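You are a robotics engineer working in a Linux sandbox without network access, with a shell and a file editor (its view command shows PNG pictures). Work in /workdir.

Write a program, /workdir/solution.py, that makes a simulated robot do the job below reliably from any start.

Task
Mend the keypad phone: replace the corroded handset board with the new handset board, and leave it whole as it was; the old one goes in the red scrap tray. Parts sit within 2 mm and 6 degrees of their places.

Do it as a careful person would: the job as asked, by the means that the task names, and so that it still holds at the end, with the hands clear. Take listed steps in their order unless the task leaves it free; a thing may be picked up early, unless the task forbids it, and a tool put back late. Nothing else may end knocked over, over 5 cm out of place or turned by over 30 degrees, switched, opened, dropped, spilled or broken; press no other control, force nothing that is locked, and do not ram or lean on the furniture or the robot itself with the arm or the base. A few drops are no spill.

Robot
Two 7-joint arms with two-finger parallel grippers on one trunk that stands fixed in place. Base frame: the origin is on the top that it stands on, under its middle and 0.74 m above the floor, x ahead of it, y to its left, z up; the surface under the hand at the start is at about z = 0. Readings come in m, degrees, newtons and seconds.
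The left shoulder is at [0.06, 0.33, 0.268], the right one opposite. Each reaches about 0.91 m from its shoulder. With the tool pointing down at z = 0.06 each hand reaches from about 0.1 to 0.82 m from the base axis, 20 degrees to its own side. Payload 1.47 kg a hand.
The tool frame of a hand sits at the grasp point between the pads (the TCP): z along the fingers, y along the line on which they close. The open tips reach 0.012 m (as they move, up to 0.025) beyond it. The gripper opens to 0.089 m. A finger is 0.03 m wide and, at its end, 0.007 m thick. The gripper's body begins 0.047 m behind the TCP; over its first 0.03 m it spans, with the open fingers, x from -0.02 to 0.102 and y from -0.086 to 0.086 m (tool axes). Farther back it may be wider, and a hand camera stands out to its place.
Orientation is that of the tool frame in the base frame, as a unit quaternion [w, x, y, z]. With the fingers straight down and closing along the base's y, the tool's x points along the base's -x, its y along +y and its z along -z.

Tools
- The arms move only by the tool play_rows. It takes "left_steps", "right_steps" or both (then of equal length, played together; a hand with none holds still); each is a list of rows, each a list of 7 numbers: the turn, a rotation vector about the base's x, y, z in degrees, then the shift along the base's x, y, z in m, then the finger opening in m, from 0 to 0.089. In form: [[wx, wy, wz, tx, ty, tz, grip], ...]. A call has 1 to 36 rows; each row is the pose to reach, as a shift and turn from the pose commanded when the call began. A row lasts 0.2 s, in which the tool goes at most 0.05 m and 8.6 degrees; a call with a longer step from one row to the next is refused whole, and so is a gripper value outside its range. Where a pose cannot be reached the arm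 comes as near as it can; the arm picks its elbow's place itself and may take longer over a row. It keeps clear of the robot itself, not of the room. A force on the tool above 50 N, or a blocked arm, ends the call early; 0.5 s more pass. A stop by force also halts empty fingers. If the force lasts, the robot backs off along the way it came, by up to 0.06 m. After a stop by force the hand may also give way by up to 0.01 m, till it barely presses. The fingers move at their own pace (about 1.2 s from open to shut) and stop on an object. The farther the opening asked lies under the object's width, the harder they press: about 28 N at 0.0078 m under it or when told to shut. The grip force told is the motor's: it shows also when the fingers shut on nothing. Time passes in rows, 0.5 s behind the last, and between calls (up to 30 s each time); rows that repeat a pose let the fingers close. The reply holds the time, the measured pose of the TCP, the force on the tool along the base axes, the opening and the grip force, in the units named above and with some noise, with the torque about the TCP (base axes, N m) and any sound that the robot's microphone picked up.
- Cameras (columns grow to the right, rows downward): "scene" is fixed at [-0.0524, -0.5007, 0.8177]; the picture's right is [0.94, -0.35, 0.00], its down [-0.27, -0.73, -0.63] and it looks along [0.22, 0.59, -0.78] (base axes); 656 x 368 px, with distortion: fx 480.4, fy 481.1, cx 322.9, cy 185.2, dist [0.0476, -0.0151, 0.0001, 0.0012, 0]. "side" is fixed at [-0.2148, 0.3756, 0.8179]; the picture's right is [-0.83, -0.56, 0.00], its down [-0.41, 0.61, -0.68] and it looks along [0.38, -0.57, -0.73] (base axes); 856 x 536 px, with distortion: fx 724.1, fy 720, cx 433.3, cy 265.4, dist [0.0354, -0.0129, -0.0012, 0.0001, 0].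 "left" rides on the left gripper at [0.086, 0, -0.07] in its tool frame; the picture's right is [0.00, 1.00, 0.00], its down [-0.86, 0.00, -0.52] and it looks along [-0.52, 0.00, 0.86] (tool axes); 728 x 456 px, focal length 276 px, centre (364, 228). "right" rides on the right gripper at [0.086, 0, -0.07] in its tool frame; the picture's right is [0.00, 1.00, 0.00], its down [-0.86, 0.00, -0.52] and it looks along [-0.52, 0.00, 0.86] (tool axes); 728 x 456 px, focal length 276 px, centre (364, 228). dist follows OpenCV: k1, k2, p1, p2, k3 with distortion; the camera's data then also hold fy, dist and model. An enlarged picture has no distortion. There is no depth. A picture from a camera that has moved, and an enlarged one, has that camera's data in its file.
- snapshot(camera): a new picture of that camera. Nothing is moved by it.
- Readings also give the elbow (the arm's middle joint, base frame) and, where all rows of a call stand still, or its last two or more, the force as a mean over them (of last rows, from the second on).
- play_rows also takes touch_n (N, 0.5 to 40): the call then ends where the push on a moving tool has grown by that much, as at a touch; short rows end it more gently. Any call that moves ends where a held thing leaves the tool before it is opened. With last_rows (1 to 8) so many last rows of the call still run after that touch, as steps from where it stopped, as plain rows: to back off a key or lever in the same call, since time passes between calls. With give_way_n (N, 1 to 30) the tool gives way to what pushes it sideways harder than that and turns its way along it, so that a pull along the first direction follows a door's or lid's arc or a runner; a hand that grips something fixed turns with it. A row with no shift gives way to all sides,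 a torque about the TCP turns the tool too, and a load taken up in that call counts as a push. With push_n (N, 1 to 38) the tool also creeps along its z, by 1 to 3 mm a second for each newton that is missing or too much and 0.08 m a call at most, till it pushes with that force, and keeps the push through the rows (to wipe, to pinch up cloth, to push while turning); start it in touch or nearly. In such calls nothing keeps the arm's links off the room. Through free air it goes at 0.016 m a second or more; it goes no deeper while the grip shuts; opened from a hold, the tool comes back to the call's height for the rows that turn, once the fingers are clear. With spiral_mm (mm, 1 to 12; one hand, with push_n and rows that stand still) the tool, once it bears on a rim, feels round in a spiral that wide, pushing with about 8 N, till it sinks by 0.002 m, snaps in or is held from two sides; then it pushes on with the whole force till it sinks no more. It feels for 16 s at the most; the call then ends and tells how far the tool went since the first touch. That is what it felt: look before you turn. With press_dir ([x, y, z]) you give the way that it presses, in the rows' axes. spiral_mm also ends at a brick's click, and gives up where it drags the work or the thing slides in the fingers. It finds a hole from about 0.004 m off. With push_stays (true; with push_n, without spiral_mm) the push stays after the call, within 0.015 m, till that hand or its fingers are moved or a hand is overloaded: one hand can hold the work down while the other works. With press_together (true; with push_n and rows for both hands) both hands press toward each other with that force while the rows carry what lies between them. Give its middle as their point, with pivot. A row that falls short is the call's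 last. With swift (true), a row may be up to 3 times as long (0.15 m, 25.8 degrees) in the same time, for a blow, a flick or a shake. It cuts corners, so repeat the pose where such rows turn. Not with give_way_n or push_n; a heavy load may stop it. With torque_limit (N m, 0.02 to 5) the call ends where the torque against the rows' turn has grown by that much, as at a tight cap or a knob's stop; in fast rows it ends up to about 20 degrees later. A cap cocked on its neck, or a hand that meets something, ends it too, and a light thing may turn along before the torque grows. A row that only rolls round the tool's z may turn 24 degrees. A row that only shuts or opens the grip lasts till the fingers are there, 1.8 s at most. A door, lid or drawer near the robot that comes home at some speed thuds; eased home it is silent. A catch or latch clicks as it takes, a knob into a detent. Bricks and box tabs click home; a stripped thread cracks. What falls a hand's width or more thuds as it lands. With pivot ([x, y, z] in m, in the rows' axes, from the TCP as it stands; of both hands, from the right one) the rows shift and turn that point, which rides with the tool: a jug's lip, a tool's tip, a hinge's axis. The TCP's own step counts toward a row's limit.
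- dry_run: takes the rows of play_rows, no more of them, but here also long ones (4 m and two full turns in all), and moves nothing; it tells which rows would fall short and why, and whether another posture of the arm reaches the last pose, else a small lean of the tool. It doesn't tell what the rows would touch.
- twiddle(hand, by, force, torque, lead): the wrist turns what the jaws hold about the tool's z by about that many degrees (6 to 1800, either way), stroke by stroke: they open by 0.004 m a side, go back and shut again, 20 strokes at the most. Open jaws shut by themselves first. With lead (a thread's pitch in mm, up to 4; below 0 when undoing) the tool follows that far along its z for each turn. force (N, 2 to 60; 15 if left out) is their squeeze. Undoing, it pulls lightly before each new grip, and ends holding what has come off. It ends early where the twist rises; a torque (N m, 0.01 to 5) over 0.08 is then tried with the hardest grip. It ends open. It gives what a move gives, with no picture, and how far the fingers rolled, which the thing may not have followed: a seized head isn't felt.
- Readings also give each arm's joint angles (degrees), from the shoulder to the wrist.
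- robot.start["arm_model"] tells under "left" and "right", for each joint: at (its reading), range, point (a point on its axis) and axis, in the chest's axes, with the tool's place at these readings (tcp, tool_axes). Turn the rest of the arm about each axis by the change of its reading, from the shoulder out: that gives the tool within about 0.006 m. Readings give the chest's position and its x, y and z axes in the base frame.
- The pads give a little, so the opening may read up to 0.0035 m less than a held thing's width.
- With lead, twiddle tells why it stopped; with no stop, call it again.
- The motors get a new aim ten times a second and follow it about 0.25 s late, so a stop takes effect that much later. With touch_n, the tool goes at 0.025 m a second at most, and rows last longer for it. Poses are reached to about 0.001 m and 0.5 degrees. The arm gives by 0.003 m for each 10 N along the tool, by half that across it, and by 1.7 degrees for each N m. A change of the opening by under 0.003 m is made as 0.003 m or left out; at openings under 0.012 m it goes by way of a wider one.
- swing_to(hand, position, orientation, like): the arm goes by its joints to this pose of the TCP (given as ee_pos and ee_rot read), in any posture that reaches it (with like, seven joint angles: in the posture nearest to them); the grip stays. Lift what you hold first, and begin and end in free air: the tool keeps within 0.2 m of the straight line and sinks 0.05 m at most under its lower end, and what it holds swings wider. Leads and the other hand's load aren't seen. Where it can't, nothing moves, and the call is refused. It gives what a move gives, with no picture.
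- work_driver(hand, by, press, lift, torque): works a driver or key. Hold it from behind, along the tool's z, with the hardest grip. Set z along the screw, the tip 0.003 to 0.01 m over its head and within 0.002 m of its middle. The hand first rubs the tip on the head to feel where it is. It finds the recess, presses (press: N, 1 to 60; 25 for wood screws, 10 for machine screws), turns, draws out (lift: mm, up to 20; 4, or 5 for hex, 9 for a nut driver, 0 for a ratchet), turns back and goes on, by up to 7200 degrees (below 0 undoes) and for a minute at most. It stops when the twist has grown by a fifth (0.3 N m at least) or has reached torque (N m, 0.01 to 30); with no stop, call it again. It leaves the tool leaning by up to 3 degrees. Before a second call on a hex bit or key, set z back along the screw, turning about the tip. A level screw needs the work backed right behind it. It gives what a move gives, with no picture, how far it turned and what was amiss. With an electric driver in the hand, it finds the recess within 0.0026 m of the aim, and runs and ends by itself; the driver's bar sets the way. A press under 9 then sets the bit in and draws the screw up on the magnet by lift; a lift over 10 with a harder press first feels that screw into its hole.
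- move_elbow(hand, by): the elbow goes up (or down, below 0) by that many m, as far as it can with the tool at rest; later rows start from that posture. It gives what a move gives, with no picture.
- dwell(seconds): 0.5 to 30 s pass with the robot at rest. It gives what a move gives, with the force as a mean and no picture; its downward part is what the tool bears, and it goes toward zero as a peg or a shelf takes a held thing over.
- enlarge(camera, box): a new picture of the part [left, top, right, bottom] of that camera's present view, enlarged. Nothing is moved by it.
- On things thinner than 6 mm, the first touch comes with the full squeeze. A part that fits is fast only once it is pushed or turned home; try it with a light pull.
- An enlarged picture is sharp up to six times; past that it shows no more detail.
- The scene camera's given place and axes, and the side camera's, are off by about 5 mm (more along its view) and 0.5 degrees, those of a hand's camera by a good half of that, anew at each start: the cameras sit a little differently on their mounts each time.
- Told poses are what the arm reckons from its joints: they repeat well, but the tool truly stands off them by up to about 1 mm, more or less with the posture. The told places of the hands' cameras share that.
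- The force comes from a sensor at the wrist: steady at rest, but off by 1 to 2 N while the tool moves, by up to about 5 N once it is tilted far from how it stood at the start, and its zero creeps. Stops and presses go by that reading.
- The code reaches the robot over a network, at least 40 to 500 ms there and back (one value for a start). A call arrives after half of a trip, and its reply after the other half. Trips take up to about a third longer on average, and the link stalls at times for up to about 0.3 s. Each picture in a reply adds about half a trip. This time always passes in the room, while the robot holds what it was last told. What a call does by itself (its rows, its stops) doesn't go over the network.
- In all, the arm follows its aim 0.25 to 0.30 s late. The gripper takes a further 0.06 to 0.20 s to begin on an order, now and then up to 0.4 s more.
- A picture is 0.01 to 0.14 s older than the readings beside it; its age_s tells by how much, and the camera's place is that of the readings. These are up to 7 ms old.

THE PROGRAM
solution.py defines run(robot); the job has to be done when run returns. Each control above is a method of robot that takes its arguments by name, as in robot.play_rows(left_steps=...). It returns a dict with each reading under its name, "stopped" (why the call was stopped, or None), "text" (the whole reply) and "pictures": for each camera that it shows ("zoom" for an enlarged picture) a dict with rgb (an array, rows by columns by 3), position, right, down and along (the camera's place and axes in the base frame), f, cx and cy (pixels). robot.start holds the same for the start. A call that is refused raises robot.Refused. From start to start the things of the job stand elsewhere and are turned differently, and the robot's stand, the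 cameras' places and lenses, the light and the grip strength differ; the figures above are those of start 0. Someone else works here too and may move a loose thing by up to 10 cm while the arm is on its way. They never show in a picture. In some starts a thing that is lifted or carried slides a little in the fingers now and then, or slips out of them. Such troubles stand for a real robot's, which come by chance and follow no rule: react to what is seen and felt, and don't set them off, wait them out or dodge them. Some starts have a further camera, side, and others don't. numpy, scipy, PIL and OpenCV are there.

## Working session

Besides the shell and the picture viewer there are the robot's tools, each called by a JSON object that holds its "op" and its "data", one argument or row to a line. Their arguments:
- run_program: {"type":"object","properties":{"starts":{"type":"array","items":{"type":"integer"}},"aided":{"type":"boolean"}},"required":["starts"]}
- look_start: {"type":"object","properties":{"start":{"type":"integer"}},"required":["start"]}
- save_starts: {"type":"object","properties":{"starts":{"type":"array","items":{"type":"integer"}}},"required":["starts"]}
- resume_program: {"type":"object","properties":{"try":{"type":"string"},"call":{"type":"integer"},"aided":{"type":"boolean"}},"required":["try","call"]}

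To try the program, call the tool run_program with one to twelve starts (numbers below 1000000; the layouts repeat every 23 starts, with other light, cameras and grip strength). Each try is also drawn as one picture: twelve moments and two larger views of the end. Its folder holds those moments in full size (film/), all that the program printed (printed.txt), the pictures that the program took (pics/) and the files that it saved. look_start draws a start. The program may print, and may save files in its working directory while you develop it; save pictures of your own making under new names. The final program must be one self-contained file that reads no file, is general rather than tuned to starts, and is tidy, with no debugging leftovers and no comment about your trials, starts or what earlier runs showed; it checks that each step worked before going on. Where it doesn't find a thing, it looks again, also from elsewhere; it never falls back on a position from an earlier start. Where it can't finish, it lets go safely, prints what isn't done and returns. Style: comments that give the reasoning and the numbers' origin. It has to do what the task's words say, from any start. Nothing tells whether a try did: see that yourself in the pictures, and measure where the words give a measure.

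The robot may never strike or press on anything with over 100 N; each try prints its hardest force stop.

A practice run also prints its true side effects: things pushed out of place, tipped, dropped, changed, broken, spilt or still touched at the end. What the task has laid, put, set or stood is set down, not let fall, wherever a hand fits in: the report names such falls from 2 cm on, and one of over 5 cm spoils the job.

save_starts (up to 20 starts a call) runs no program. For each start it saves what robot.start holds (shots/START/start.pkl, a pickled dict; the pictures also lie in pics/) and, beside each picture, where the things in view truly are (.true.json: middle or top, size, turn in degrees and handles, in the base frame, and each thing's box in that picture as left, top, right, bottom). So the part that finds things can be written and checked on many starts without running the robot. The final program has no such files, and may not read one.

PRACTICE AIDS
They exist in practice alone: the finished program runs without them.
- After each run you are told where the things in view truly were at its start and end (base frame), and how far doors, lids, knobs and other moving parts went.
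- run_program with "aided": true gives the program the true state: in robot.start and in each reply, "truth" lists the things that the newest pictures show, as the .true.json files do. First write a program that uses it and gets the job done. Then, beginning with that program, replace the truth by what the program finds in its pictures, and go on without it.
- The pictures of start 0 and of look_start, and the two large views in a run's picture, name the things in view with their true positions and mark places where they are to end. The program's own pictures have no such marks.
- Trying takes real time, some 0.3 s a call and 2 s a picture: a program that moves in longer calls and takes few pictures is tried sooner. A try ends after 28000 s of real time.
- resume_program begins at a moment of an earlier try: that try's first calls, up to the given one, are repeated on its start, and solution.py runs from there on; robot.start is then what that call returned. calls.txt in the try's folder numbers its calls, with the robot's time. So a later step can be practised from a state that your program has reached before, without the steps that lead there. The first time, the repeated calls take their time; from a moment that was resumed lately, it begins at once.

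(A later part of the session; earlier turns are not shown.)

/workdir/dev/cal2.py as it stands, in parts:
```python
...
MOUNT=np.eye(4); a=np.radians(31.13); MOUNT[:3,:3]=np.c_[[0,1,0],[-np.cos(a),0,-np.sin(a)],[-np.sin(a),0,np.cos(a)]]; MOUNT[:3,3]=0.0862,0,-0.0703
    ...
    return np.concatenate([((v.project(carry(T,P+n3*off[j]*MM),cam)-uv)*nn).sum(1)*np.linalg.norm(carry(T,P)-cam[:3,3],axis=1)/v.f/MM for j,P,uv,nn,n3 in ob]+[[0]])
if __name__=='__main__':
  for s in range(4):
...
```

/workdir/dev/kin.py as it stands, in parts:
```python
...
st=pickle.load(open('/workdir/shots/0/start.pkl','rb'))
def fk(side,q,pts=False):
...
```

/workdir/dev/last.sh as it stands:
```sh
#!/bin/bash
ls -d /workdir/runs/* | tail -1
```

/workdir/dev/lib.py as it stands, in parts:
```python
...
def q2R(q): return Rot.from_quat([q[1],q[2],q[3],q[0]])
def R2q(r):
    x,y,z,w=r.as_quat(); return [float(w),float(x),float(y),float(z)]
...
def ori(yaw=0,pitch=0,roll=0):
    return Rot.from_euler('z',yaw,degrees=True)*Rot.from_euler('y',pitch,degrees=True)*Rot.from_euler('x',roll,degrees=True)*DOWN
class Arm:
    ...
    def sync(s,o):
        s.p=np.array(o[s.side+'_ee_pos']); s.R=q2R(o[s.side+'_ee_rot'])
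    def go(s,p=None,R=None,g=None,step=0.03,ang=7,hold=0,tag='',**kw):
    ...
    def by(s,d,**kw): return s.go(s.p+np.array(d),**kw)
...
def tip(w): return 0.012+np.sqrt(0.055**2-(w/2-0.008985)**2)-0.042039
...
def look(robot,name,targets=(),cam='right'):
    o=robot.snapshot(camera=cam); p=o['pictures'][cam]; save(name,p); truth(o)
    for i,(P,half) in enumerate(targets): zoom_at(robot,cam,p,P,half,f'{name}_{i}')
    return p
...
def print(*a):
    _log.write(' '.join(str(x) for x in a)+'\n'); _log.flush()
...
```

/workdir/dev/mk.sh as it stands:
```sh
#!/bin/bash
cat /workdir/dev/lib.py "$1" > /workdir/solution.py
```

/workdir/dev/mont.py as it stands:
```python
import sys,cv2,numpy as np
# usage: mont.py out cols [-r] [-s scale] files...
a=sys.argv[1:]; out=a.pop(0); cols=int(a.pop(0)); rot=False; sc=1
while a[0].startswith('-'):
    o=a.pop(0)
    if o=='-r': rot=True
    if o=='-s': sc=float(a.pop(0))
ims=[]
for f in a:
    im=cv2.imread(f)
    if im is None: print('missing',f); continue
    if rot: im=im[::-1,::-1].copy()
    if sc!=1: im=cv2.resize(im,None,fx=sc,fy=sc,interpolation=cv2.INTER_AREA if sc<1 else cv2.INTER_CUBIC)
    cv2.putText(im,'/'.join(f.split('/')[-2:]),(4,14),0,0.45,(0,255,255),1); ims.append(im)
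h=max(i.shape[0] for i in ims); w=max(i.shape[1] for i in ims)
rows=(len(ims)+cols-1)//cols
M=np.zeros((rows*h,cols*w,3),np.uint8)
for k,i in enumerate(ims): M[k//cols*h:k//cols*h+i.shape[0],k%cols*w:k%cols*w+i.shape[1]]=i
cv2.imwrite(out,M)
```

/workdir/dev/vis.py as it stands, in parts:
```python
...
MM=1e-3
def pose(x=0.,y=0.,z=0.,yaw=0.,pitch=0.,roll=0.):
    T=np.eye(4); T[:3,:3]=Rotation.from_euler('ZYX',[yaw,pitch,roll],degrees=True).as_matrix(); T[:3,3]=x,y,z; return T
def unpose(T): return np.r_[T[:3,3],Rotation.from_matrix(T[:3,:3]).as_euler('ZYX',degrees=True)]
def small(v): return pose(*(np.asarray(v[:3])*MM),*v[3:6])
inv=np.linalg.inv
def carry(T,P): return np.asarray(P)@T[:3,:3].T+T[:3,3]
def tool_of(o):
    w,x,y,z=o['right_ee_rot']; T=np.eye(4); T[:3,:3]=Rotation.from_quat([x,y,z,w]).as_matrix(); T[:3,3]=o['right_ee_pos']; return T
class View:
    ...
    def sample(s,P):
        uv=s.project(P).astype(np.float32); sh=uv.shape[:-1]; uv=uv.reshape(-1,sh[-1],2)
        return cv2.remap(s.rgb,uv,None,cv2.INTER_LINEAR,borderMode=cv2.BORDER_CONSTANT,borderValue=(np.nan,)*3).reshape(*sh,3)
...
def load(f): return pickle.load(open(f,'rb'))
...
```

{"op": "resume_program", "data": {
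  "try": "007_start0",
  "call": 137
}}

```text
start 0: the program ran to its end; ended at 231 s after 23 calls; force stops 0; side effects: none; picture: runs/013_start0/film.png
truly, at the start (base frame, m): new handset board middle [0.108, -0.139, 0.015], turned -98.0 degrees; keypad middle [0.163, 0.0, 0.031], turned -90.0 degrees; small display middle [0.211, 0.0, 0.029], turned -90.0 degrees; front cover middle [0.19, 0.0, 0.029], turned -90.0 degrees; scrap top [0.27, -0.207, 0.006], turned -84.0 degrees; leaflet middle [0.486, 0.122, 0.133], turned -89.0 degrees; red scrap tray middle [0.27, -0.207, 0.015], turned -84.0 degrees; washer middle [0.247, -0.447, 0.015], turned -90.0 degrees; washer middle [0.247, -0.492, 0.015], turned -90.0 degrees; clamp jaw middle [0.18, -0.451, 0.015], turned -90.0 degrees; purple board rest middle [0.103, -0.176, 0.008], turned -98.0 degrees; cream cover rest middle [0.185, 0.185, 0.008], turned -90.0 degrees; thumb nut middle [0.247, -0.56, 0.014], turned -90.0 degrees; grey clamp rest middle [0.185, -0.515, 0.008], turned -90.0 degrees
truly, at the end (base frame, m): new handset board middle [0.108, -0.139, 0.015], turned -98.0 degrees; keypad middle [0.124, 0.139, 0.017], turned -90.0 degrees; small display middle [0.2, 0.14, 0.016], turned -90.0 degrees; receiver capsule middle [0.26, 0.14, 0.016], turned -90.0 degrees; front cover middle [0.185, 0.214, 0.01], turned -90.0 degrees; corroded handset board middle [0.19, 0.0, 0.027], turned -90.0 degrees; scrap top [0.27, -0.207, 0.006], turned -84.0 degrees; cream cover rest middle [0.185, 0.185, 0.008], turned -90.0 degrees; purple board rest middle [0.103, -0.176, 0.008], turned -98.0 degrees; red scrap tray middle [0.27, -0.207, 0.015], turned -84.0 degrees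; leaflet middle [0.486, 0.122, 0.133], turned -89.0 degrees; brown return box right front ear middle [0.271, 0.631, 0.002], turned to -0.0 degrees (shut 90.0, open 0.0); mended orange phone middle [0.15, 0.465, 0.008], turned -90.0 degrees; brown return box inner wall middle [0.15, 0.577, 0.002], turned to -0.0 degrees (shut 90.0, open 0.0); brown return box wall top middle [0.15, 0.605, 0.002], turned to -0.0 degrees (shut 90.0, open 0.0); leaflet middle [0.469, 0.8, 0.133], turned -90.0 degrees
truly, parts that move: brown return box right front ear turns from 90 (shut) to 0 (open) degrees: -0 at the start, -0 to -0 on the way, -0 at the end; brown return box inner wall turns from 90 (shut) to 0 (open) degrees: -0 at the start, -0 to -0 on the way, -0 at the end; brown return box wall top turns from 90 (shut) to 0 (open) degrees: -0 at the start, -0 to -0 on the way, -0 at the end; brown return box front wall turns from 90 (shut) to 0 (open) degrees: -0 at the start, -0 to -0 on the way, -0 at the end
```

```bash
cd /workdir; D=$(bash dev/last.sh); cat $D/log.txt | cut -c1-420; python3 dev/mont.py pics/m.png 2 $D/n1_0.png $D/m1_0.png $D/n-1_0.png $D/m-1_0.png
```

```text
down 203.7 [0.1878, 0.0011, 0.0489] [-0.23, 11.93, 0.0] F [0.2, 0.3, 0.7] T [-0.06, 0.0, 0.01] w 0.0452 0.2 stopped in row 14 (right hand): the force on the tool change
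1 1.0 corner [0.1977, 0.001, 0.023]
side 210.4 [0.1949, 0.0005, 0.05] [-0.23, 11.93, 0.0] F [-0.4, 0.2, 0.6] T [-0.01, -0.01, 0.02] w 0.0452 0.0 stopped in row 18 (right hand): the force on the tool change
1 1.0 corner [0.2048, 0.0004, 0.0241]
down 220.6 [0.192, 0.0006, 0.0492] [0.11, -11.82, 0.11] F [-0.1, 0.0, 1.0] T [-0.03, -0.02, 0.0] w 0.0452 0.1 stopped in row 15 (right hand): the force on the tool change
-1 -1.0 corner [0.1821, 0.0006, 0.0233]
side 227.1 [0.1858, 0.0008, 0.0499] [0.11, -11.82, 0.11] F [0.6, 0.1, 0.5] T [-0.03, 0.01, -0.01] w 0.0452 0.0 stopped in row 16 (right hand): the force on the tool change
-1 -1.0 corner [0.1759, 0.0008, 0.024]
```

View /workdir/pics/m.png

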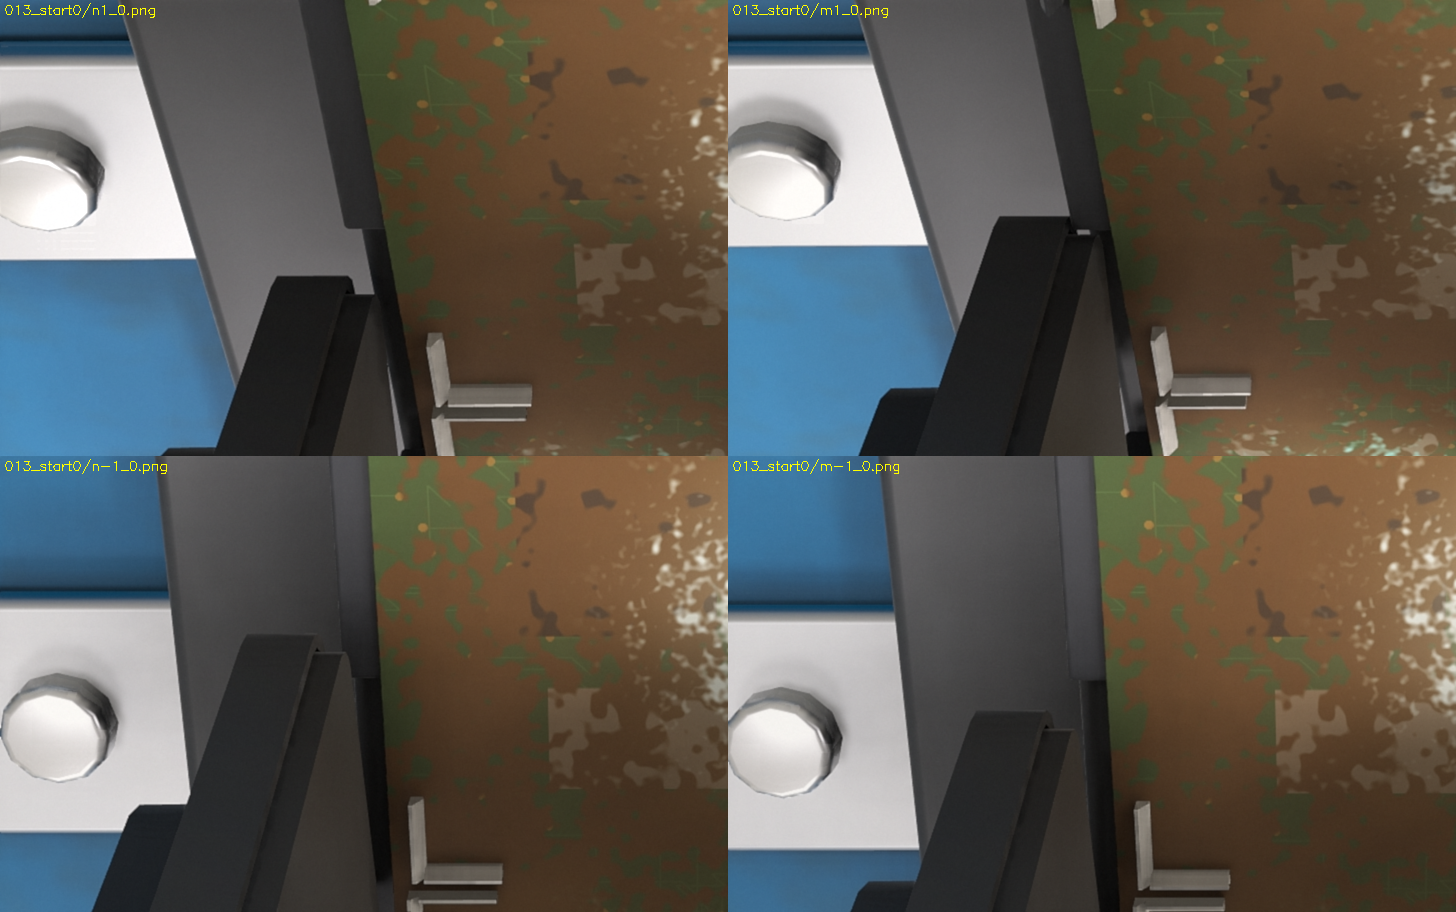

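```bash
cd /workdir; cat > /tmp/k.py <<'E'
import sys; sys.path.insert(0,'/workdir/dev')
from kin import *
np.set_printoptions(precision=3,suppress=True,linewidth=150)
def ik5(p,yaw,pitch,j5,q0):
    Rt=Rot.from_euler('ZY',[yaw-180,pitch],degrees=True).as_matrix()@np.diag([1,-1,-1.])
    rg=np.array(st['arm_model']['right']['range'])
    def f(q):
        a,b=fk('right',q); return np.r_[(a-p)*1000,Rot.from_matrix(b@Rt.T).as_rotvec(degrees=True)*3,q[4]-j5]
    s=least_squares(f,np.clip(q0,rg[:,0]+1,rg[:,1]-1),bounds=(rg[:,0],rg[:,1])); return s.x,np.linalg.norm(s.fun[:6])
for p in [(0.1,-0.1,0.12),(0.19,0,0.05),(0.047,-0.147,0.036),(0.08,-0.2,0.036)]:
  for sg in (1,-1):
    q=np.array([66,-20,0,145,0,55,66.])
    for j5 in range(0,171,15):
        q,e=ik5(np.array(p),180,-8,sg*j5,q)
        if j5%30==0: P=fk('right',q,True)[2]; print(p,q.round(0).tolist(),round(e,1),'elbow',P[3],'wrist',P[4])
E
python3 /tmp/k.py
```

```text
(0.1, -0.1, 0.12) [77.0, -44.0, 12.0, 172.0, -0.0, 51.0, 85.0] 0.0 elbow [ 0.012 -0.489  0.515] wrist [ 0.059 -0.176  0.363]
(0.1, -0.1, 0.12) [51.0, -53.0, 42.0, 170.0, 30.0, 57.0, 63.0] 0.0 elbow [-0.101 -0.472  0.474] wrist [ 0.031 -0.168  0.359]
(0.1, -0.1, 0.12) [24.0, -87.0, 65.0, 166.0, 60.0, 86.0, 37.0] 0.0 elbow [-0.225 -0.406  0.308] wrist [ 0.005 -0.146  0.356]
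(0.1, -0.1, 0.12) [10.0, -116.0, 67.0, 164.0, 73.0, 114.0, 26.0] 5.5 elbow [-0.217 -0.332  0.158] wrist [ 0.001 -0.135  0.351]
(0.1, -0.1, 0.12) [12.0, -116.0, 69.0, 166.0, 76.0, 113.0, 27.0] 14.9 elbow [-0.216 -0.337  0.156] wrist [ 0.005 -0.14   0.345]
(0.1, -0.1, 0.12) [14.0, -116.0, 71.0, 168.0, 79.0, 112.0, 27.0] 25.5 elbow [-0.215 -0.346  0.155] wrist [ 0.01  -0.147  0.336]
(0.1, -0.1, 0.12) [77.0, -44.0, 12.0, 172.0, -0.0, 51.0, 85.0] 0.0 elbow [ 0.012 -0.489  0.515] wrist [ 0.059 -0.176  0.363]
(0.1, -0.1, 0.12) [107.0, -46.0, -24.0, 170.0, -30.0, 57.0, 108.0] 0.0 elbow [ 0.133 -0.492  0.507] wrist [ 0.089 -0.172  0.368]
(0.1, -0.1, 0.12) [145.0, -73.0, -57.0, 166.0, -60.0, 86.0, 134.0] 0.0 elbow [ 0.307 -0.451  0.382] wrist [ 0.118 -0.155  0.372]
(0.1, -0.1, 0.12) [170.0, -116.0, -62.0, 163.0, -76.0, 130.0, 149.0] 4.7 elbow [ 0.338 -0.331  0.162] wrist [ 0.129 -0.14   0.37 ]
(0.1, -0.1, 0.12) [168.0, -116.0, -64.0, 165.0, -80.0, 129.0, 147.0] 14.6 elbow [ 0.337 -0.339  0.161] wrist [ 0.125 -0.146  0.362]
(0.1, -0.1, 0.12) [166.0, -116.0, -66.0, 167.0, -84.0, 127.0, 146.0] 25.8 elbow [ 0.336 -0.351  0.159] wrist [ 0.12  -0.153  0.352]
(0.19, 0, 0.05) [-5.0, -8.0, 78.0, 155.0, 0.0, 24.0, 73.0] 0.0 elbow [ 0.035 -0.277  0.56 ] wrist [ 0.134 -0.073  0.291]
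(0.19, 0, 0.05) [-12.0, -21.0, 90.0, 153.0, 30.0, 28.0, 52.0] 0.0 elbow [-0.034 -0.257  0.541] wrist [ 0.109 -0.06   0.288]
(0.19, 0, 0.05) [-12.0, -45.0, 92.0, 150.0, 60.0, 45.0, 31.0] 0.0 elbow [-0.134 -0.233  0.472] wrist [ 0.091 -0.039  0.285]
(0.19, 0, 0.05) [-14.0, -103.0, 85.0, 147.0, 90.0, 96.0, 19.0] 0.0 elbow [-0.205 -0.208  0.208] wrist [ 0.084 -0.025  0.284]
(0.19, 0, 0.05) [-15.0, -116.0, 84.0, 149.0, 98.0, 107.0, 19.0] 7.9 elbow [-0.184 -0.212  0.145] wrist [ 0.087 -0.034  0.28 ]
(0.19, 0, 0.05) [-13.0, -116.0, 86.0, 152.0, 103.0, 106.0, 19.0] 18.8 elbow [-0.187 -0.22   0.143] wrist [ 0.09  -0.047  0.274]
(0.19, 0, 0.05) [-5.0, -8.0, 78.0, 155.0, 0.0, 24.0, 73.0] 0.0 elbow [ 0.035 -0.277  0.56 ] wrist [ 0.134 -0.073  0.291]
(0.19, 0, 0.05) [146.0, -6.0, -78.0, 154.0, -30.0, 28.0, 95.0] 0.0 elbow [ 0.106 -0.299  0.56 ] wrist [ 0.162 -0.076  0.295]
(0.19, 0, 0.05) [157.0, -30.0, -90.0, 150.0, -60.0, 45.0, 116.0] 0.0 elbow [ 0.216 -0.339  0.521] wrist [ 0.189 -0.068  0.299]
(0.19, 0, 0.05) [161.0, -87.0, -84.0, 147.0, -90.0, 96.0, 128.0] 0.0 elbow [ 0.353 -0.377  0.287] wrist [ 0.202 -0.06   0.301]
(0.19, 0, 0.05) [164.0, -116.0, -80.0, 149.0, -105.0, 122.0, 125.0] 5.6 elbow [ 0.331 -0.353  0.148] wrist [ 0.194 -0.066  0.297]
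(0.19, 0, 0.05) [163.0, -116.0, -82.0, 152.0, -109.0, 121.0, 125.0] 16.6 elbow [ 0.33  -0.36   0.146] wrist [ 0.184 -0.075  0.289]
(0.047, -0.147, 0.036) [91.0, -31.0, 15.0, 181.0, 0.0, 35.0, 104.0] 11.1 elbow [ 0.049 -0.44   0.545] wrist [ 0.025 -0.202  0.287]
(0.047, -0.147, 0.036) [75.0, -38.0, 45.0, 181.0, 32.0, 38.0, 85.0] 7.6 elbow [-0.016 -0.466  0.521] wrist [ 0.002 -0.21   0.282]
(0.047, -0.147, 0.036) [64.0, -55.0, 69.0, 181.0, 60.0, 51.0, 68.0] 0.0 elbow [-0.085 -0.514  0.452] wrist [-0.015 -0.218  0.276]
(0.047, -0.147, 0.036) [55.0, -116.0, 96.0, 178.0, 90.0, 111.0, 55.0] 0.0 elbow [-0.131 -0.516  0.135] wrist [-0.03  -0.209  0.274]
(0.047, -0.147, 0.036) [63.0, -116.0, 104.0, 181.0, 99.0, 111.0, 59.0] 13.5 elbow [-0.103 -0.536  0.128] wrist [-0.02  -0.222  0.263]
(0.047, -0.147, 0.036) [63.0, -116.0, 110.0, 181.0, 106.0, 111.0, 60.0] 25.6 elbow [-0.098 -0.536  0.123] wrist [-0.015 -0.22   0.251]
(0.047, -0.147, 0.036) [91.0, -31.0, 15.0, 181.0, 0.0, 35.0, 104.0] 11.1 elbow [ 0.049 -0.44   0.545] wrist [ 0.025 -0.202  0.287]
(0.047, -0.147, 0.036) [113.0, -33.0, -20.0, 181.0, -32.0, 38.0, 123.0] 7.6 elbow [ 0.122 -0.432  0.541] wrist [ 0.05  -0.198  0.289]
(0.047, -0.147, 0.036) [134.0, -46.0, -52.0, 181.0, -60.0, 51.0, 139.0] 0.0 elbow [ 0.22  -0.438  0.495] wrist [ 0.07  -0.197  0.288]
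(0.047, -0.147, 0.036) [156.0, -104.0, -86.0, 178.0, -90.0, 111.0, 153.0] 0.0 elbow [ 0.342 -0.398  0.201] wrist [ 0.079 -0.182  0.29 ]
(0.047, -0.147, 0.036) [150.0, -116.0, -96.0, 181.0, -103.0, 122.0, 148.0] 11.9 elbow [ 0.312 -0.414  0.135] wrist [ 0.076 -0.197  0.278]
(0.047, -0.147, 0.036) [150.0, -116.0, -103.0, 181.0, -111.0, 123.0, 147.0] 24.4 elbow [ 0.309 -0.415  0.129] wrist [ 0.071 -0.197  0.266]
(0.08, -0.2, 0.036) [84.0, -35.0, 14.0, 181.0, 0.0, 46.0, 96.0] 43.1 elbow [ 0.034 -0.456  0.537] wrist [ 0.043 -0.2    0.296]
(0.08, -0.2, 0.036) [61.0, -50.0, 56.0, 181.0, 41.0, 55.0, 70.0] 37.0 elbow [-0.079 -0.489  0.478] wrist [ 0.012 -0.207  0.289]
(0.08, -0.2, 0.036) [53.0, -87.0, 81.0, 181.0, 70.0, 87.0, 53.0] 26.9 elbow [-0.158 -0.531  0.293] wrist [-0.006 -0.215  0.284]
(0.08, -0.2, 0.036) [54.0, -116.0, 96.0, 181.0, 84.0, 116.0, 48.0] 23.3 elbow [-0.136 -0.51   0.134] wrist [-0.009 -0.216  0.278]
(0.08, -0.2, 0.036) [54.0, -116.0, 102.0, 181.0, 91.0, 116.0, 49.0] 27.8 elbow [-0.132 -0.511  0.13 ] wrist [-0.005 -0.213  0.267]
(0.08, -0.2, 0.036) [55.0, -116.0, 109.0, 181.0, 98.0, 116.0, 50.0] 36.9 elbow [-0.126 -0.513  0.125] wrist [-0.001 -0.212  0.255]
(0.08, -0.2, 0.036) [84.0, -35.0, 14.0, 181.0, 0.0, 46.0, 96.0] 43.1 elbow [ 0.034 -0.456  0.537] wrist [ 0.043 -0.2    0.296]
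(0.08, -0.2, 0.036) [117.0, -43.0, -36.0, 181.0, -41.0, 55.0, 121.0] 37.0 elbow [ 0.164 -0.465  0.512] wrist [ 0.076 -0.201  0.299]
(0.08, -0.2, 0.036) [137.0, -76.0, -69.0, 181.0, -70.0, 87.0, 138.0] 27.0 elbow [ 0.297 -0.486  0.357] wrist [ 0.096 -0.205  0.298]
(0.08, -0.2, 0.036) [143.0, -116.0, -87.0, 181.0, -87.0, 127.0, 144.0] 22.7 elbow [ 0.302 -0.449  0.142] wrist [ 0.101 -0.205  0.296]
(0.08, -0.2, 0.036) [142.0, -116.0, -93.0, 181.0, -94.0, 127.0, 143.0] 26.8 elbow [ 0.299 -0.45   0.137] wrist [ 0.098 -0.202  0.284]
(0.08, -0.2, 0.036) [142.0, -116.0, -100.0, 181.0, -102.0, 128.0, 142.0] 36.3 elbow [ 0.295 -0.451  0.131] wrist [ 0.093 -0.2    0.271]
```

```bash
cd /workdir; cat > /tmp/r.py <<'E'
import sys; sys.path.insert(0,'/workdir/dev')
from vis import *
fix=small(load('/workdir/dev/calj0.pkl')); T=pose(0.19,0,0.026)
def rr(f,cx,cy,hx,hy,z,res,grid=5,gam=1.0):
    v=View(load(f),fix); xs=np.arange(cx-hx,cx+hx,res); ys=np.arange(cy+hy,cy-hy,-res); X,Y=np.meshgrid(xs,ys)
    im=np.nan_to_num(v.sample(carry(T,np.stack([X,Y,X*0+z],-1)*MM)))
    im=(255*(im/255)**gam).astype(np.uint8)[:,:,::-1].copy()
    for x in np.arange(np.ceil(xs[0]/grid)*grid,xs[-1],grid):
        c=int(round((x-xs[0])/res)); im[::6,c]=(0,255,255); cv2.putText(im,f'{x:.0f}',(c+2,10),0,0.35,(255,255,0))
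    for y in np.arange(np.floor(ys[0]/grid)*grid,ys[-1],-grid):
        r=int(round((ys[0]-y)/res)); im[r,::6]=(0,255,255); cv2.putText(im,f'{y:.0f}',(0,r-2),0,0.35,(255,255,0))
    return im
if __name__=='__main__':
    a=rr('/workdir/runs/011_start0/ob_a_0.pkl',0,0,62,27,1,0.085,gam=0.6)
    b=rr('/workdir/runs/007_start0/old_0.pkl',0,0,62,27,2.5,0.085,gam=0.6)
    cv2.imwrite('/workdir/pics/m.png',np.vstack([a,b]))
E
python3 /tmp/r.py
```

```text
(no output)
```

View /workdir/pics/m.png

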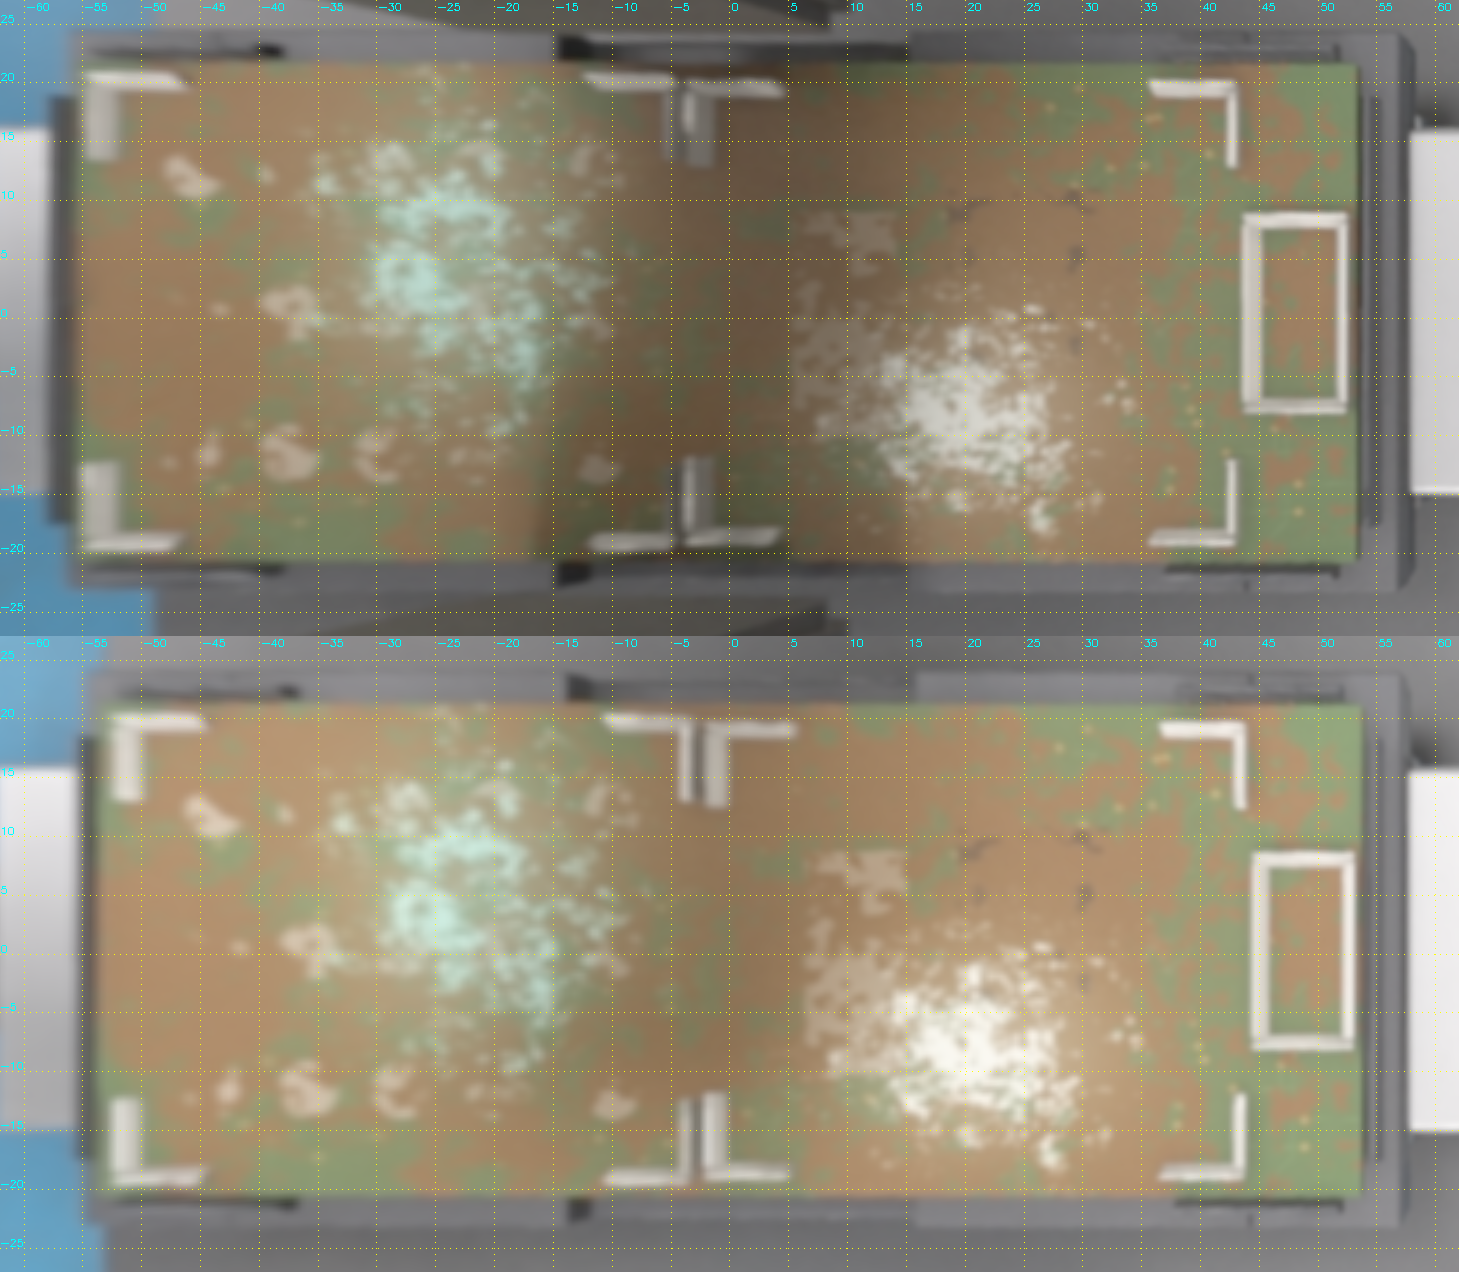

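```bash
cd /workdir; cat > /tmp/m.py <<'E'
import sys; sys.path.insert(0,'/workdir/dev')
from cal2 import *
import glob
for s in range(4):
    st=load(f'/workdir/shots/{s}/start.pkl'); v=View(st['pictures']['right'])
    u=unpose(inv(MOUNT)@inv(tool_of(st))@v.told); print('start',s,u[:3]*1000,u[3:], st['pictures']['right']['f'],st['pictures']['right']['cx'],st['pictures']['right'].keys())
    for f in sorted(glob.glob(f'/workdir/runs/008_start{s}/[zf]*.pkl'))[:7]:
        v=View(load(f))
        if v.o is None: continue
        u=unpose(inv(MOUNT)@inv(tool_of(v.o))@v.told); print('   ',f[-7:],u[:3]*1000,u[3:])
print(v.o['right_ee_pos'],v.o['right_ee_rot'],load(f)['position'],load(f)['along'])
E
python3 /tmp/m.py
```

```text
start 0 [ 0.14 -0.43  0.01] [ 0.02 -0.12  0.07] 276.0 364.0 dict_keys(['position', 'right', 'down', 'along', 'f', 'cx', 'cy', 'age_s', 'rgb'])Traceback (most recent call last):
  File "/tmp/m.py", line 10, in <module>
    u=unpose(inv(MOUNT)@inv(tool_of(v.o))@v.told); print('   ',f[-7:],u[:3]*1000,u[3:])
                            ~~~~~~~^^^^^
  File "/workdir/dev/vis.py", line 12, in tool_of
    w,x,y,z=o['right_ee_rot']; T=np.eye(4); T[:3,:3]=Rotation.from_quat([x,y,z,w]).as_matrix(); T[:3,3]=o['right_ee_pos']; return T
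            ~^^^^^^^^^^^^^^^^
KeyError: 'right_ee_rot'
```

```bash
cd /workdir; cat > dev/e12.py <<'E'
def Q(yaw=0,pitch=0): return Rot.from_euler('z',yaw,degrees=True)*Rot.from_euler('y',pitch,degrees=True)*ori(180)
def tcp(p,R,w): return np.array(p)-R.apply([0,0,tip(w)])
def low(A,w):
    o=A.last; R=q2R(o[A.side+'_ee_rot']); P=[np.array(o[A.side+'_ee_pos'])+R.apply([a,0,tip(w)]) for a in(.015,-.015)]
    return min(P,key=lambda p:p[2]).round(4).tolist()
def settle(A,p,Rt,tol=0.0003,n=6):
    p=np.array(p); A.go(p,Rt)
    for i in range(n):
        e=p-np.array(A.last[A.side+'_ee_pos'])
        if np.abs(e[:2]).max()<tol: break
        A.go(p+[0.003*np.cos(i*2.4),0.003*np.sin(i*2.4),0.003],Rt); A.go(p,Rt)
    print('settle',i,(e*1000).round(1))
def lk(robot,A,name,targets):
    p=look(robot,name,targets,A.side); o=A.last
    R=q2R(o[A.side+'_ee_rot']); print('mount',(R.inv().apply(np.array(p['position'])-o[A.side+'_ee_pos'])*1000).round(2),R.inv().apply(p['along']).round(4), o[A.side+'_joint angles'])
    pickle.dump({k:v for k,v in o.items() if k!='pictures'},open(name+'_o.pkl','wb'))
def run(robot):
    R=Arm(robot,'right'); R.g=0.089; R.p=np.array([0.18,0,0.085]); R.R=ori(180)
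    R.go([0.2,-0.02,0.22]); R.go([0.3,-0.35,0.36])
    L=Arm(robot,'left')
    o=robot.swing_to(hand='left',position=[0.2,0.02,0.22],orientation=R2q(ori(180)),like=[66,-20,0,145,0,55,66]); L.sync(o); L.last=o; print(o['left_joint angles'])
    L.go([0.19,0,0.16],ori(180),g=0.089); lk(robot,L,'L0',[([0.19,0,0.027],140)])
    L.go([0.18,0,0.085]); lk(robot,L,'L1',[([0.195,0,0.027],200)])
    P=12; Y=0.0; w=0.045; R0=Q(0,P)
    L.go(tcp([0.186,Y,0.05],R0,w),R0,g=w); settle(L,tcp([0.186,Y,0.033],R0,w),R0)
    lk(robot,L,'ob_a',[([0.21,0,0.027],200)])
    L.by([0,0,-0.011],step=0.0005,touch_n=1.5,tag='old touch'); print('low',low(L,w))
    L.by([0,0,0.0008],tag='back')
    o=L.go(g=0.038,hold=2,tag='grip'); print('low',low(L,0.042))
    lk(robot,L,'ob_g',[([0.22,0,0.027],200)])
    if not 0.040<o['left_grip_width']<0.044: return
    seat=np.array(o['left_ee_pos']); zl=low(L,0.042)[2]
    L.by([0,0,0.006],step=0.001,touch_n=5,tag='lift'); L.by([0,0,0.02],tag='lift')
    lk(robot,L,'ob_h',[([0.22,0,0.053],200)])
    R1=Q(-84,P)
    L.go(tcp([0.27,-0.207,0.05],R1,0.042),R1,tag='tray')
    lk(robot,L,'tray_a',[])
    L.go(tcp([0.27,-0.207,0.015],R1,0.042),tag='tray')
    L.by([0,0,-0.009],step=0.0007,touch_n=1.5,tag='tray touch'); print('low',low(L,0.042))
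    L.go(g=0.05,hold=1,tag='open'); L.by([0,0,0.07])
    lk(robot,L,'tray_b',[([0.27,-0.207,0.008],200)])
    R2=Q(-8,P); c=np.array([0.108,-0.139,0]); ex=Rot.from_euler('z',-8,degrees=True).apply([1,0,0])
    L.go(c+[0,0,0.11],Q(-8,0),g=0.089,tag='new')
    lk(robot,L,'nb_a',[(c+[0,0,0.015],150)])
    L.go(c+[-0.015,0,0.08],tag='new')
    lk(robot,L,'nb_b',[(c+[0,0,0.015],190),(c+0.035*ex+[0,0,0.015],90),(c-0.03*ex+[0,0,0.015],70)])
    L.go(tcp(c-0.004*ex+[0,0,0.025],R2,0.052),R2,g=0.052,tag='new')
    lk(robot,L,'nb_c',[(c+0.025*ex+[0,0,0.015],200)])
    L.go(tcp(c-0.004*ex+[0,0,zl-0.012+0.0005+0.015*np.sin(np.radians(P))],R2,0.042),step=0.001,touch_n=1.5,tag='new')
    o=L.go(g=0.038,hold=2,tag='grip'); print('low',low(L,0.042))
    lk(robot,L,'nb_g',[(c+0.025*ex+[0,0,0.015],200)])
    L.by([0,0,0.03],tag='lift')
    lk(robot,L,'nb_h',[(c+0.025*ex+[0,0,0.045],200)])
    L.go(seat+[0,0,0.018],R0)
    settle(L,seat+[0,0,0.006],R0)
    lk(robot,L,'nb_i',[([0.22,0,0.03],200)])
    L.by([0,0,-0.009],step=0.0005,touch_n=2,tag='in touch'); print('low',low(L,0.042))
    lk(robot,L,'nb_j',[([0.22,0,0.03],200)])
    L.go(g=0.046,hold=1,tag='open'); L.by([0,0,0.03]); L.go([0.18,0,0.085],ori(180),g=0.089)
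    lk(robot,L,'nb_k',[([0.195,0,0.027],200),([0.235,0,0.027],80),([0.15,0,0.027],70)])
E
bash dev/mk.sh dev/e12.py
```

```text
(no output)
```

{"op": "resume_program", "data": {
  "try": "007_start0",
  "call": 137,
  "aided": true
}}

```text
start 0: the program ran to its end; ended at 304 s after 84 calls; force stops 0; side effects: none; picture: runs/014_start0/film.png
truly, at the start (base frame, m): new handset board middle [0.108, -0.139, 0.015], turned -98.0 degrees; keypad middle [0.163, 0.0, 0.031], turned -90.0 degrees; small display middle [0.211, 0.0, 0.029], turned -90.0 degrees; front cover middle [0.19, 0.0, 0.029], turned -90.0 degrees; scrap top [0.27, -0.207, 0.006], turned -84.0 degrees; leaflet middle [0.486, 0.122, 0.133], turned -89.0 degrees; red scrap tray middle [0.27, -0.207, 0.015], turned -84.0 degrees; washer middle [0.247, -0.447, 0.015], turned -90.0 degrees; washer middle [0.247, -0.492, 0.015], turned -90.0 degrees; clamp jaw middle [0.18, -0.451, 0.015], turned -90.0 degrees; purple board rest middle [0.103, -0.176, 0.008], turned -98.0 degrees; cream cover rest middle [0.185, 0.185, 0.008], turned -90.0 degrees; thumb nut middle [0.247, -0.56, 0.014], turned -90.0 degrees; grey clamp rest middle [0.185, -0.515, 0.008], turned -90.0 degrees
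truly, at the end (base frame, m): new handset board middle [0.19, 0.0, 0.027], turned -90.0 degrees; keypad middle [0.124, 0.139, 0.017], turned -90.0 degrees; small display middle [0.2, 0.14, 0.016], turned -90.0 degrees; receiver capsule middle [0.26, 0.14, 0.016], turned -90.0 degrees; front cover middle [0.185, 0.214, 0.01], turned -90.0 degrees; corroded handset board middle [0.271, -0.211, 0.007], turned -174.0 degrees; scrap top [0.27, -0.207, 0.006], turned -84.0 degrees; cream cover rest middle [0.185, 0.185, 0.008], turned -90.0 degrees; purple board rest middle [0.103, -0.176, 0.008], turned -98.0 degrees; red scrap tray middle [0.27, -0.207, 0.015], turned -84.0 degrees; leaflet middle [0.486, 0.122, 0.133], turned -89.0 degrees; washer middle [0.247, -0.447, 0.015], turned -90.0 degrees; washer middle [0.247, -0.492, 0.015], turned -90.0 degrees; clamp jaw middle [0.18, -0.451, 0.015], turned -90.0 degrees; clamp jaw middle [0.12, -0.451, 0.015], turned -90.0 degrees; thumb nut middle [0.247, -0.56, 0.014], turned -90.0 degrees
truly, parts that move: brown return box right front ear turns from 90 (shut) to 0 (open) degrees: -0 at the start, -0 to -0 on the way, -0 at the end; brown return box inner wall turns from 90 (shut) to 0 (open) degrees: -0 at the start, -0 to -0 on the way, -0 at the end; brown return box wall top turns from 90 (shut) to 0 (open) degrees: -0 at the start, -0 to -0 on the way, -0 at the end
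```

```bash
cd /workdir; D=$(bash dev/last.sh); cat $D/log.txt | sed -E 's/\| (keypad|small dis|receiver|front cov)[^|]*//g' | cut -c1-230; python3 dev/mont.py pics/m.png 2 $D/ob_g_0.png $D/tray_b.png $D/nb_b_0.png $D/nb_h_0.png $D/nb_j_0.png $D/nb_k_0.png
```

```text
[63.1, -24.9, 2.3, 142.3, 1.0, 62.5, 64.7]
  T new hands [0.108, -0.139, 0.015] -98.0 0 | corroded  [0.19, 0.0, 0.027] -90.0 0
mount [ 85.84   0.49 -69.03] [-0.5186  0.0017  0.855 ] [63.5, -17.1, 5.1, 146.2, 1.8, 50.9, 67.1]
  T new hands [0.108, -0.139, 0.015] -98.0 0 | corroded  [0.19, 0.0, 0.027] -90.0 0
mount [ 87.24  -0.11 -68.83] [-0.5186  0.0017  0.855 ] [63.1, -7.8, 7.2, 152.0, 1.5, 35.8, 68.9]
settle 5 [0.2 0.  0.2]
  T new hands [0.108, -0.139, 0.015] -98.0 0 | corroded  [0.19, 0.0, 0.027] -90.0 0
mount [ 86.38   0.47 -69.57] [-5.179e-01 -7.000e-04  8.554e-01] [61.4, 1.3, 2.5, 147.4, 17.5, 37.9, 49.6]
old touch 233.4 [0.1905, -0.0001, 0.0483] [0.11, 11.93, 0.23] F [0.0, 0.0, 0.4] T [0.05, 0.0, 0.02] w 0.0455 0.3 stopped in row 18 (left hand): the force on the tool changed
low [0.2004, -0.0, 0.0224]
back 234.5 [0.1904, -0.0003, 0.0492] [0.11, 11.93, 0.23] F [-0.1, -0.3, -0.3] T [0.05, -0.01, 0.01] w 0.0452 0.1 
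grip 236.3 [0.1904, -0.0003, 0.0492] [0.11, 11.93, 0.23] F [0.0, -0.2, -0.1] T [0.04, 0.0, 0.02] w 0.042 17.4 
low [0.2002, -0.0002, 0.023]
  T new hands [0.108, -0.139, 0.015] -98.0 0 | corroded  [0.19, 0.0, 0.027] -90.0 0
mount [ 86.59   0.25 -70.02] [-5.176e-01  7.000e-04  8.556e-01] [61.4, 2.4, 2.7, 147.5, 17.9, 36.8, 49.3]
lift 239.8 [0.1906, -0.0, 0.0554] [0.0, 11.93, 0.23] F [0.0, -0.2, 0.0] T [0.03, 0.0, 0.01] w 0.042 18.4 
lift 240.9 [0.1909, -0.0002, 0.0749] [0.11, 11.93, 0.23] F [0.0, -0.4, -0.4] T [0.07, 0.01, 0.0] w 0.042 18.2 
  T new hands [0.108, -0.139, 0.015] -98.0 0 | corroded  [0.19, 0.0, 0.053] -90.0 0
mount [ 86.24   0.25 -69.74] [-0.5178  0.001   0.8555] [60.9, -1.8, 2.7, 146.8, 16.3, 41.5, 50.9]
tray 245.8 [0.2703, -0.2118, 0.0727] [8.94, 9.94, -83.95] F [0.0, -0.3, -0.5] T [0.06, 0.01, 0.02] w 0.042 18.4 
  T new hands [0.108, -0.139, 0.015] -98.0 0 | corroded  [0.27, -0.211, 0.051] -174.0 0
mount [ 86.16  -0.31 -70.09] [-0.5156  0.0017  0.8568] [62.1, 40.9, 10.4, 83.4, -10.3, 68.4, -8.7]
tray 247.8 [0.2712, -0.2126, 0.0384] [8.93, 9.81, -83.88] F [0.0, -0.2, 0.0] T [0.03, -0.01, 0.02] w 0.042 18.2 
tray touch 250.8 [0.2709, -0.2119, 0.0325] [8.93, 9.93, -83.87] F [0.0, -0.1, 0.3] T [0.01, -0.02, 0.02] w 0.042 18.1 stopped in row 11 (left hand): the force on the tool changed
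low [0.2719, -0.2215, 0.0062]
open 252.6 [0.2709, -0.2119, 0.0325] [8.93, 9.93, -83.87] F [-0.1, 0.0, -0.1] T [0.02, 0.0, 0.02] w 0.0499 0.0 
  T new hands [0.108, -0.139, 0.015] -98.0 0 | corroded  [0.271, -0.211, 0.007] -174.0 0
mount [ 8.638e+01 -6.000e-02 -6.936e+01] [-0.5172  0.0018  0.8559] [61.9, 40.7, 10.8, 82.9, -10.4, 69.1, -8.5]
new 258.8 [0.1075, -0.1393, 0.0847] [-0.11, 0.0, -7.8] F [-0.2, 0.0, -0.4] T [0.01, -0.02, 0.02] w 0.0887 0.1 
  T new hands [0.108, -0.139, 0.015] -98.0 0 | corroded  [0.271, -0.211, 0.007] -174.0 0
mount [ 8.670e+01  8.000e-02 -6.989e+01] [-0.5184  0.0009  0.8551] [78.1, 12.5, 6.1, 127.2, -1.9, 40.2, 77.8]
new 261.4 [0.0925, -0.1391, 0.0549] [-0.11, 0.0, -7.91] F [-0.1, 0.1, -0.2] T [0.0, -0.01, 0.02] w 0.0887 0.1 
  T new hands [0.108, -0.139, 0.015] -98.0 0 | corroded  [0.271, -0.211, 0.007] -174.0 0
mount [ 8.631e+01 -4.000e-02 -7.009e+01] [-0.5183  0.0011  0.8552] [79.4, 16.2, 6.6, 128.3, -3.1, 35.6, 80.3]
new 265.1 [0.106, -0.1421, 0.0315] [0.69, 11.95, -8.16] F [-4.7, 4.8, 19.3] T [0.29, -0.09, 0.05] w 0.0545 6.6 
  T new hands [0.108, -0.139, 0.015] -98.0 0 | corroded  [0.271, -0.211, 0.007] -174.0 0
mount [ 86.33   0.39 -69.9 ] [-5.164e-01 -6.000e-04  8.564e-01] [69.3, 22.3, 11.6, 124.1, 11.3, 38.3, 62.8]
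new 267.7 [0.1063, -0.142, 0.0322] [0.8, 11.84, -8.16] F [0.1, 1.8, 3.1] T [0.02, -0.02, 0.03] w 0.0516 0.6 stopped in row 2 (left hand): the force on the tool changed 
grip 269.8 [0.1066, -0.1428, 0.0335] [0.8, 11.84, -8.16] F [0.7, 0.3, 4.4] T [0.03, -0.06, 0.01] w 0.042 11.1 
low [0.1163, -0.1442, 0.0073]
  T new hands [0.107, -0.143, 0.015] -98.0 0 | corroded  [0.271, -0.211, 0.007] -174.0 0
mount [ 8.641e+01  6.000e-02 -6.984e+01] [-5.168e-01  6.000e-04  8.561e-01] [69.3, 22.1, 11.6, 124.0, 11.1, 38.6, 63.0]
lift 272.7 [0.1055, -0.1415, 0.0611] [0.8, 11.84, -8.16] F [0.0, -0.2, -0.3] T [0.03, 0.02, 0.02] w 0.042 16.5 
  T new hands [0.106, -0.142, 0.043] -98.0 0 | corroded  [0.271, -0.211, 0.007] -174.0 0
mount [ 86.86   0.3  -69.83] [-5.189e-01  6.000e-04  8.548e-01] [68.9, 18.3, 11.9, 123.8, 11.3, 42.5, 63.5]
settle 5 [ 0.4 -0.5  1. ]
  T new hands [0.19, 0.0, 0.036] -90.0 0 | corroded  [0.271, -0.211, 0.007] -174.0 0
mount [ 8.675e+01 -7.000e-02 -6.975e+01] [-5.174e-01  5.000e-04  8.558e-01] [57.1, 1.5, 7.1, 147.6, 17.3, 37.5, 49.6]
in touch 296.0 [0.1899, -0.0004, 0.0489] [0.0, 11.82, -0.23] F [0.2, -0.1, 0.0] T [0.01, 0.05, 0.03] w 0.042 16.7 stopped in row 14 (left hand): the force on the tool changed
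low [0.1997, -0.0004, 0.0227]
  T new hands [0.191, -0.001, 0.031] -90.0 0 | corroded  [0.271, -0.211, 0.007] -174.0 0
mount [ 86.81   0.13 -69.97] [-0.5174  0.0011  0.8558] [57.1, 2.4, 7.1, 147.6, 17.5, 36.5, 49.4]
open 298.9 [0.1899, -0.0005, 0.0488] [0.0, 11.82, -0.23] F [0.1, 0.0, -0.2] T [0.0, 0.03, 0.03] w 0.0461 0.0 
  T new hands [0.19, 0.0, 0.027] -90.0 0 | corroded  [0.271, -0.211, 0.007] -174.0 0
mount [ 86.76   0.6  -69.87] [-0.5188 -0.0011  0.8548] [57.8, -7.9, 12.5, 152.2, 3.3, 35.5, 67.8]
```

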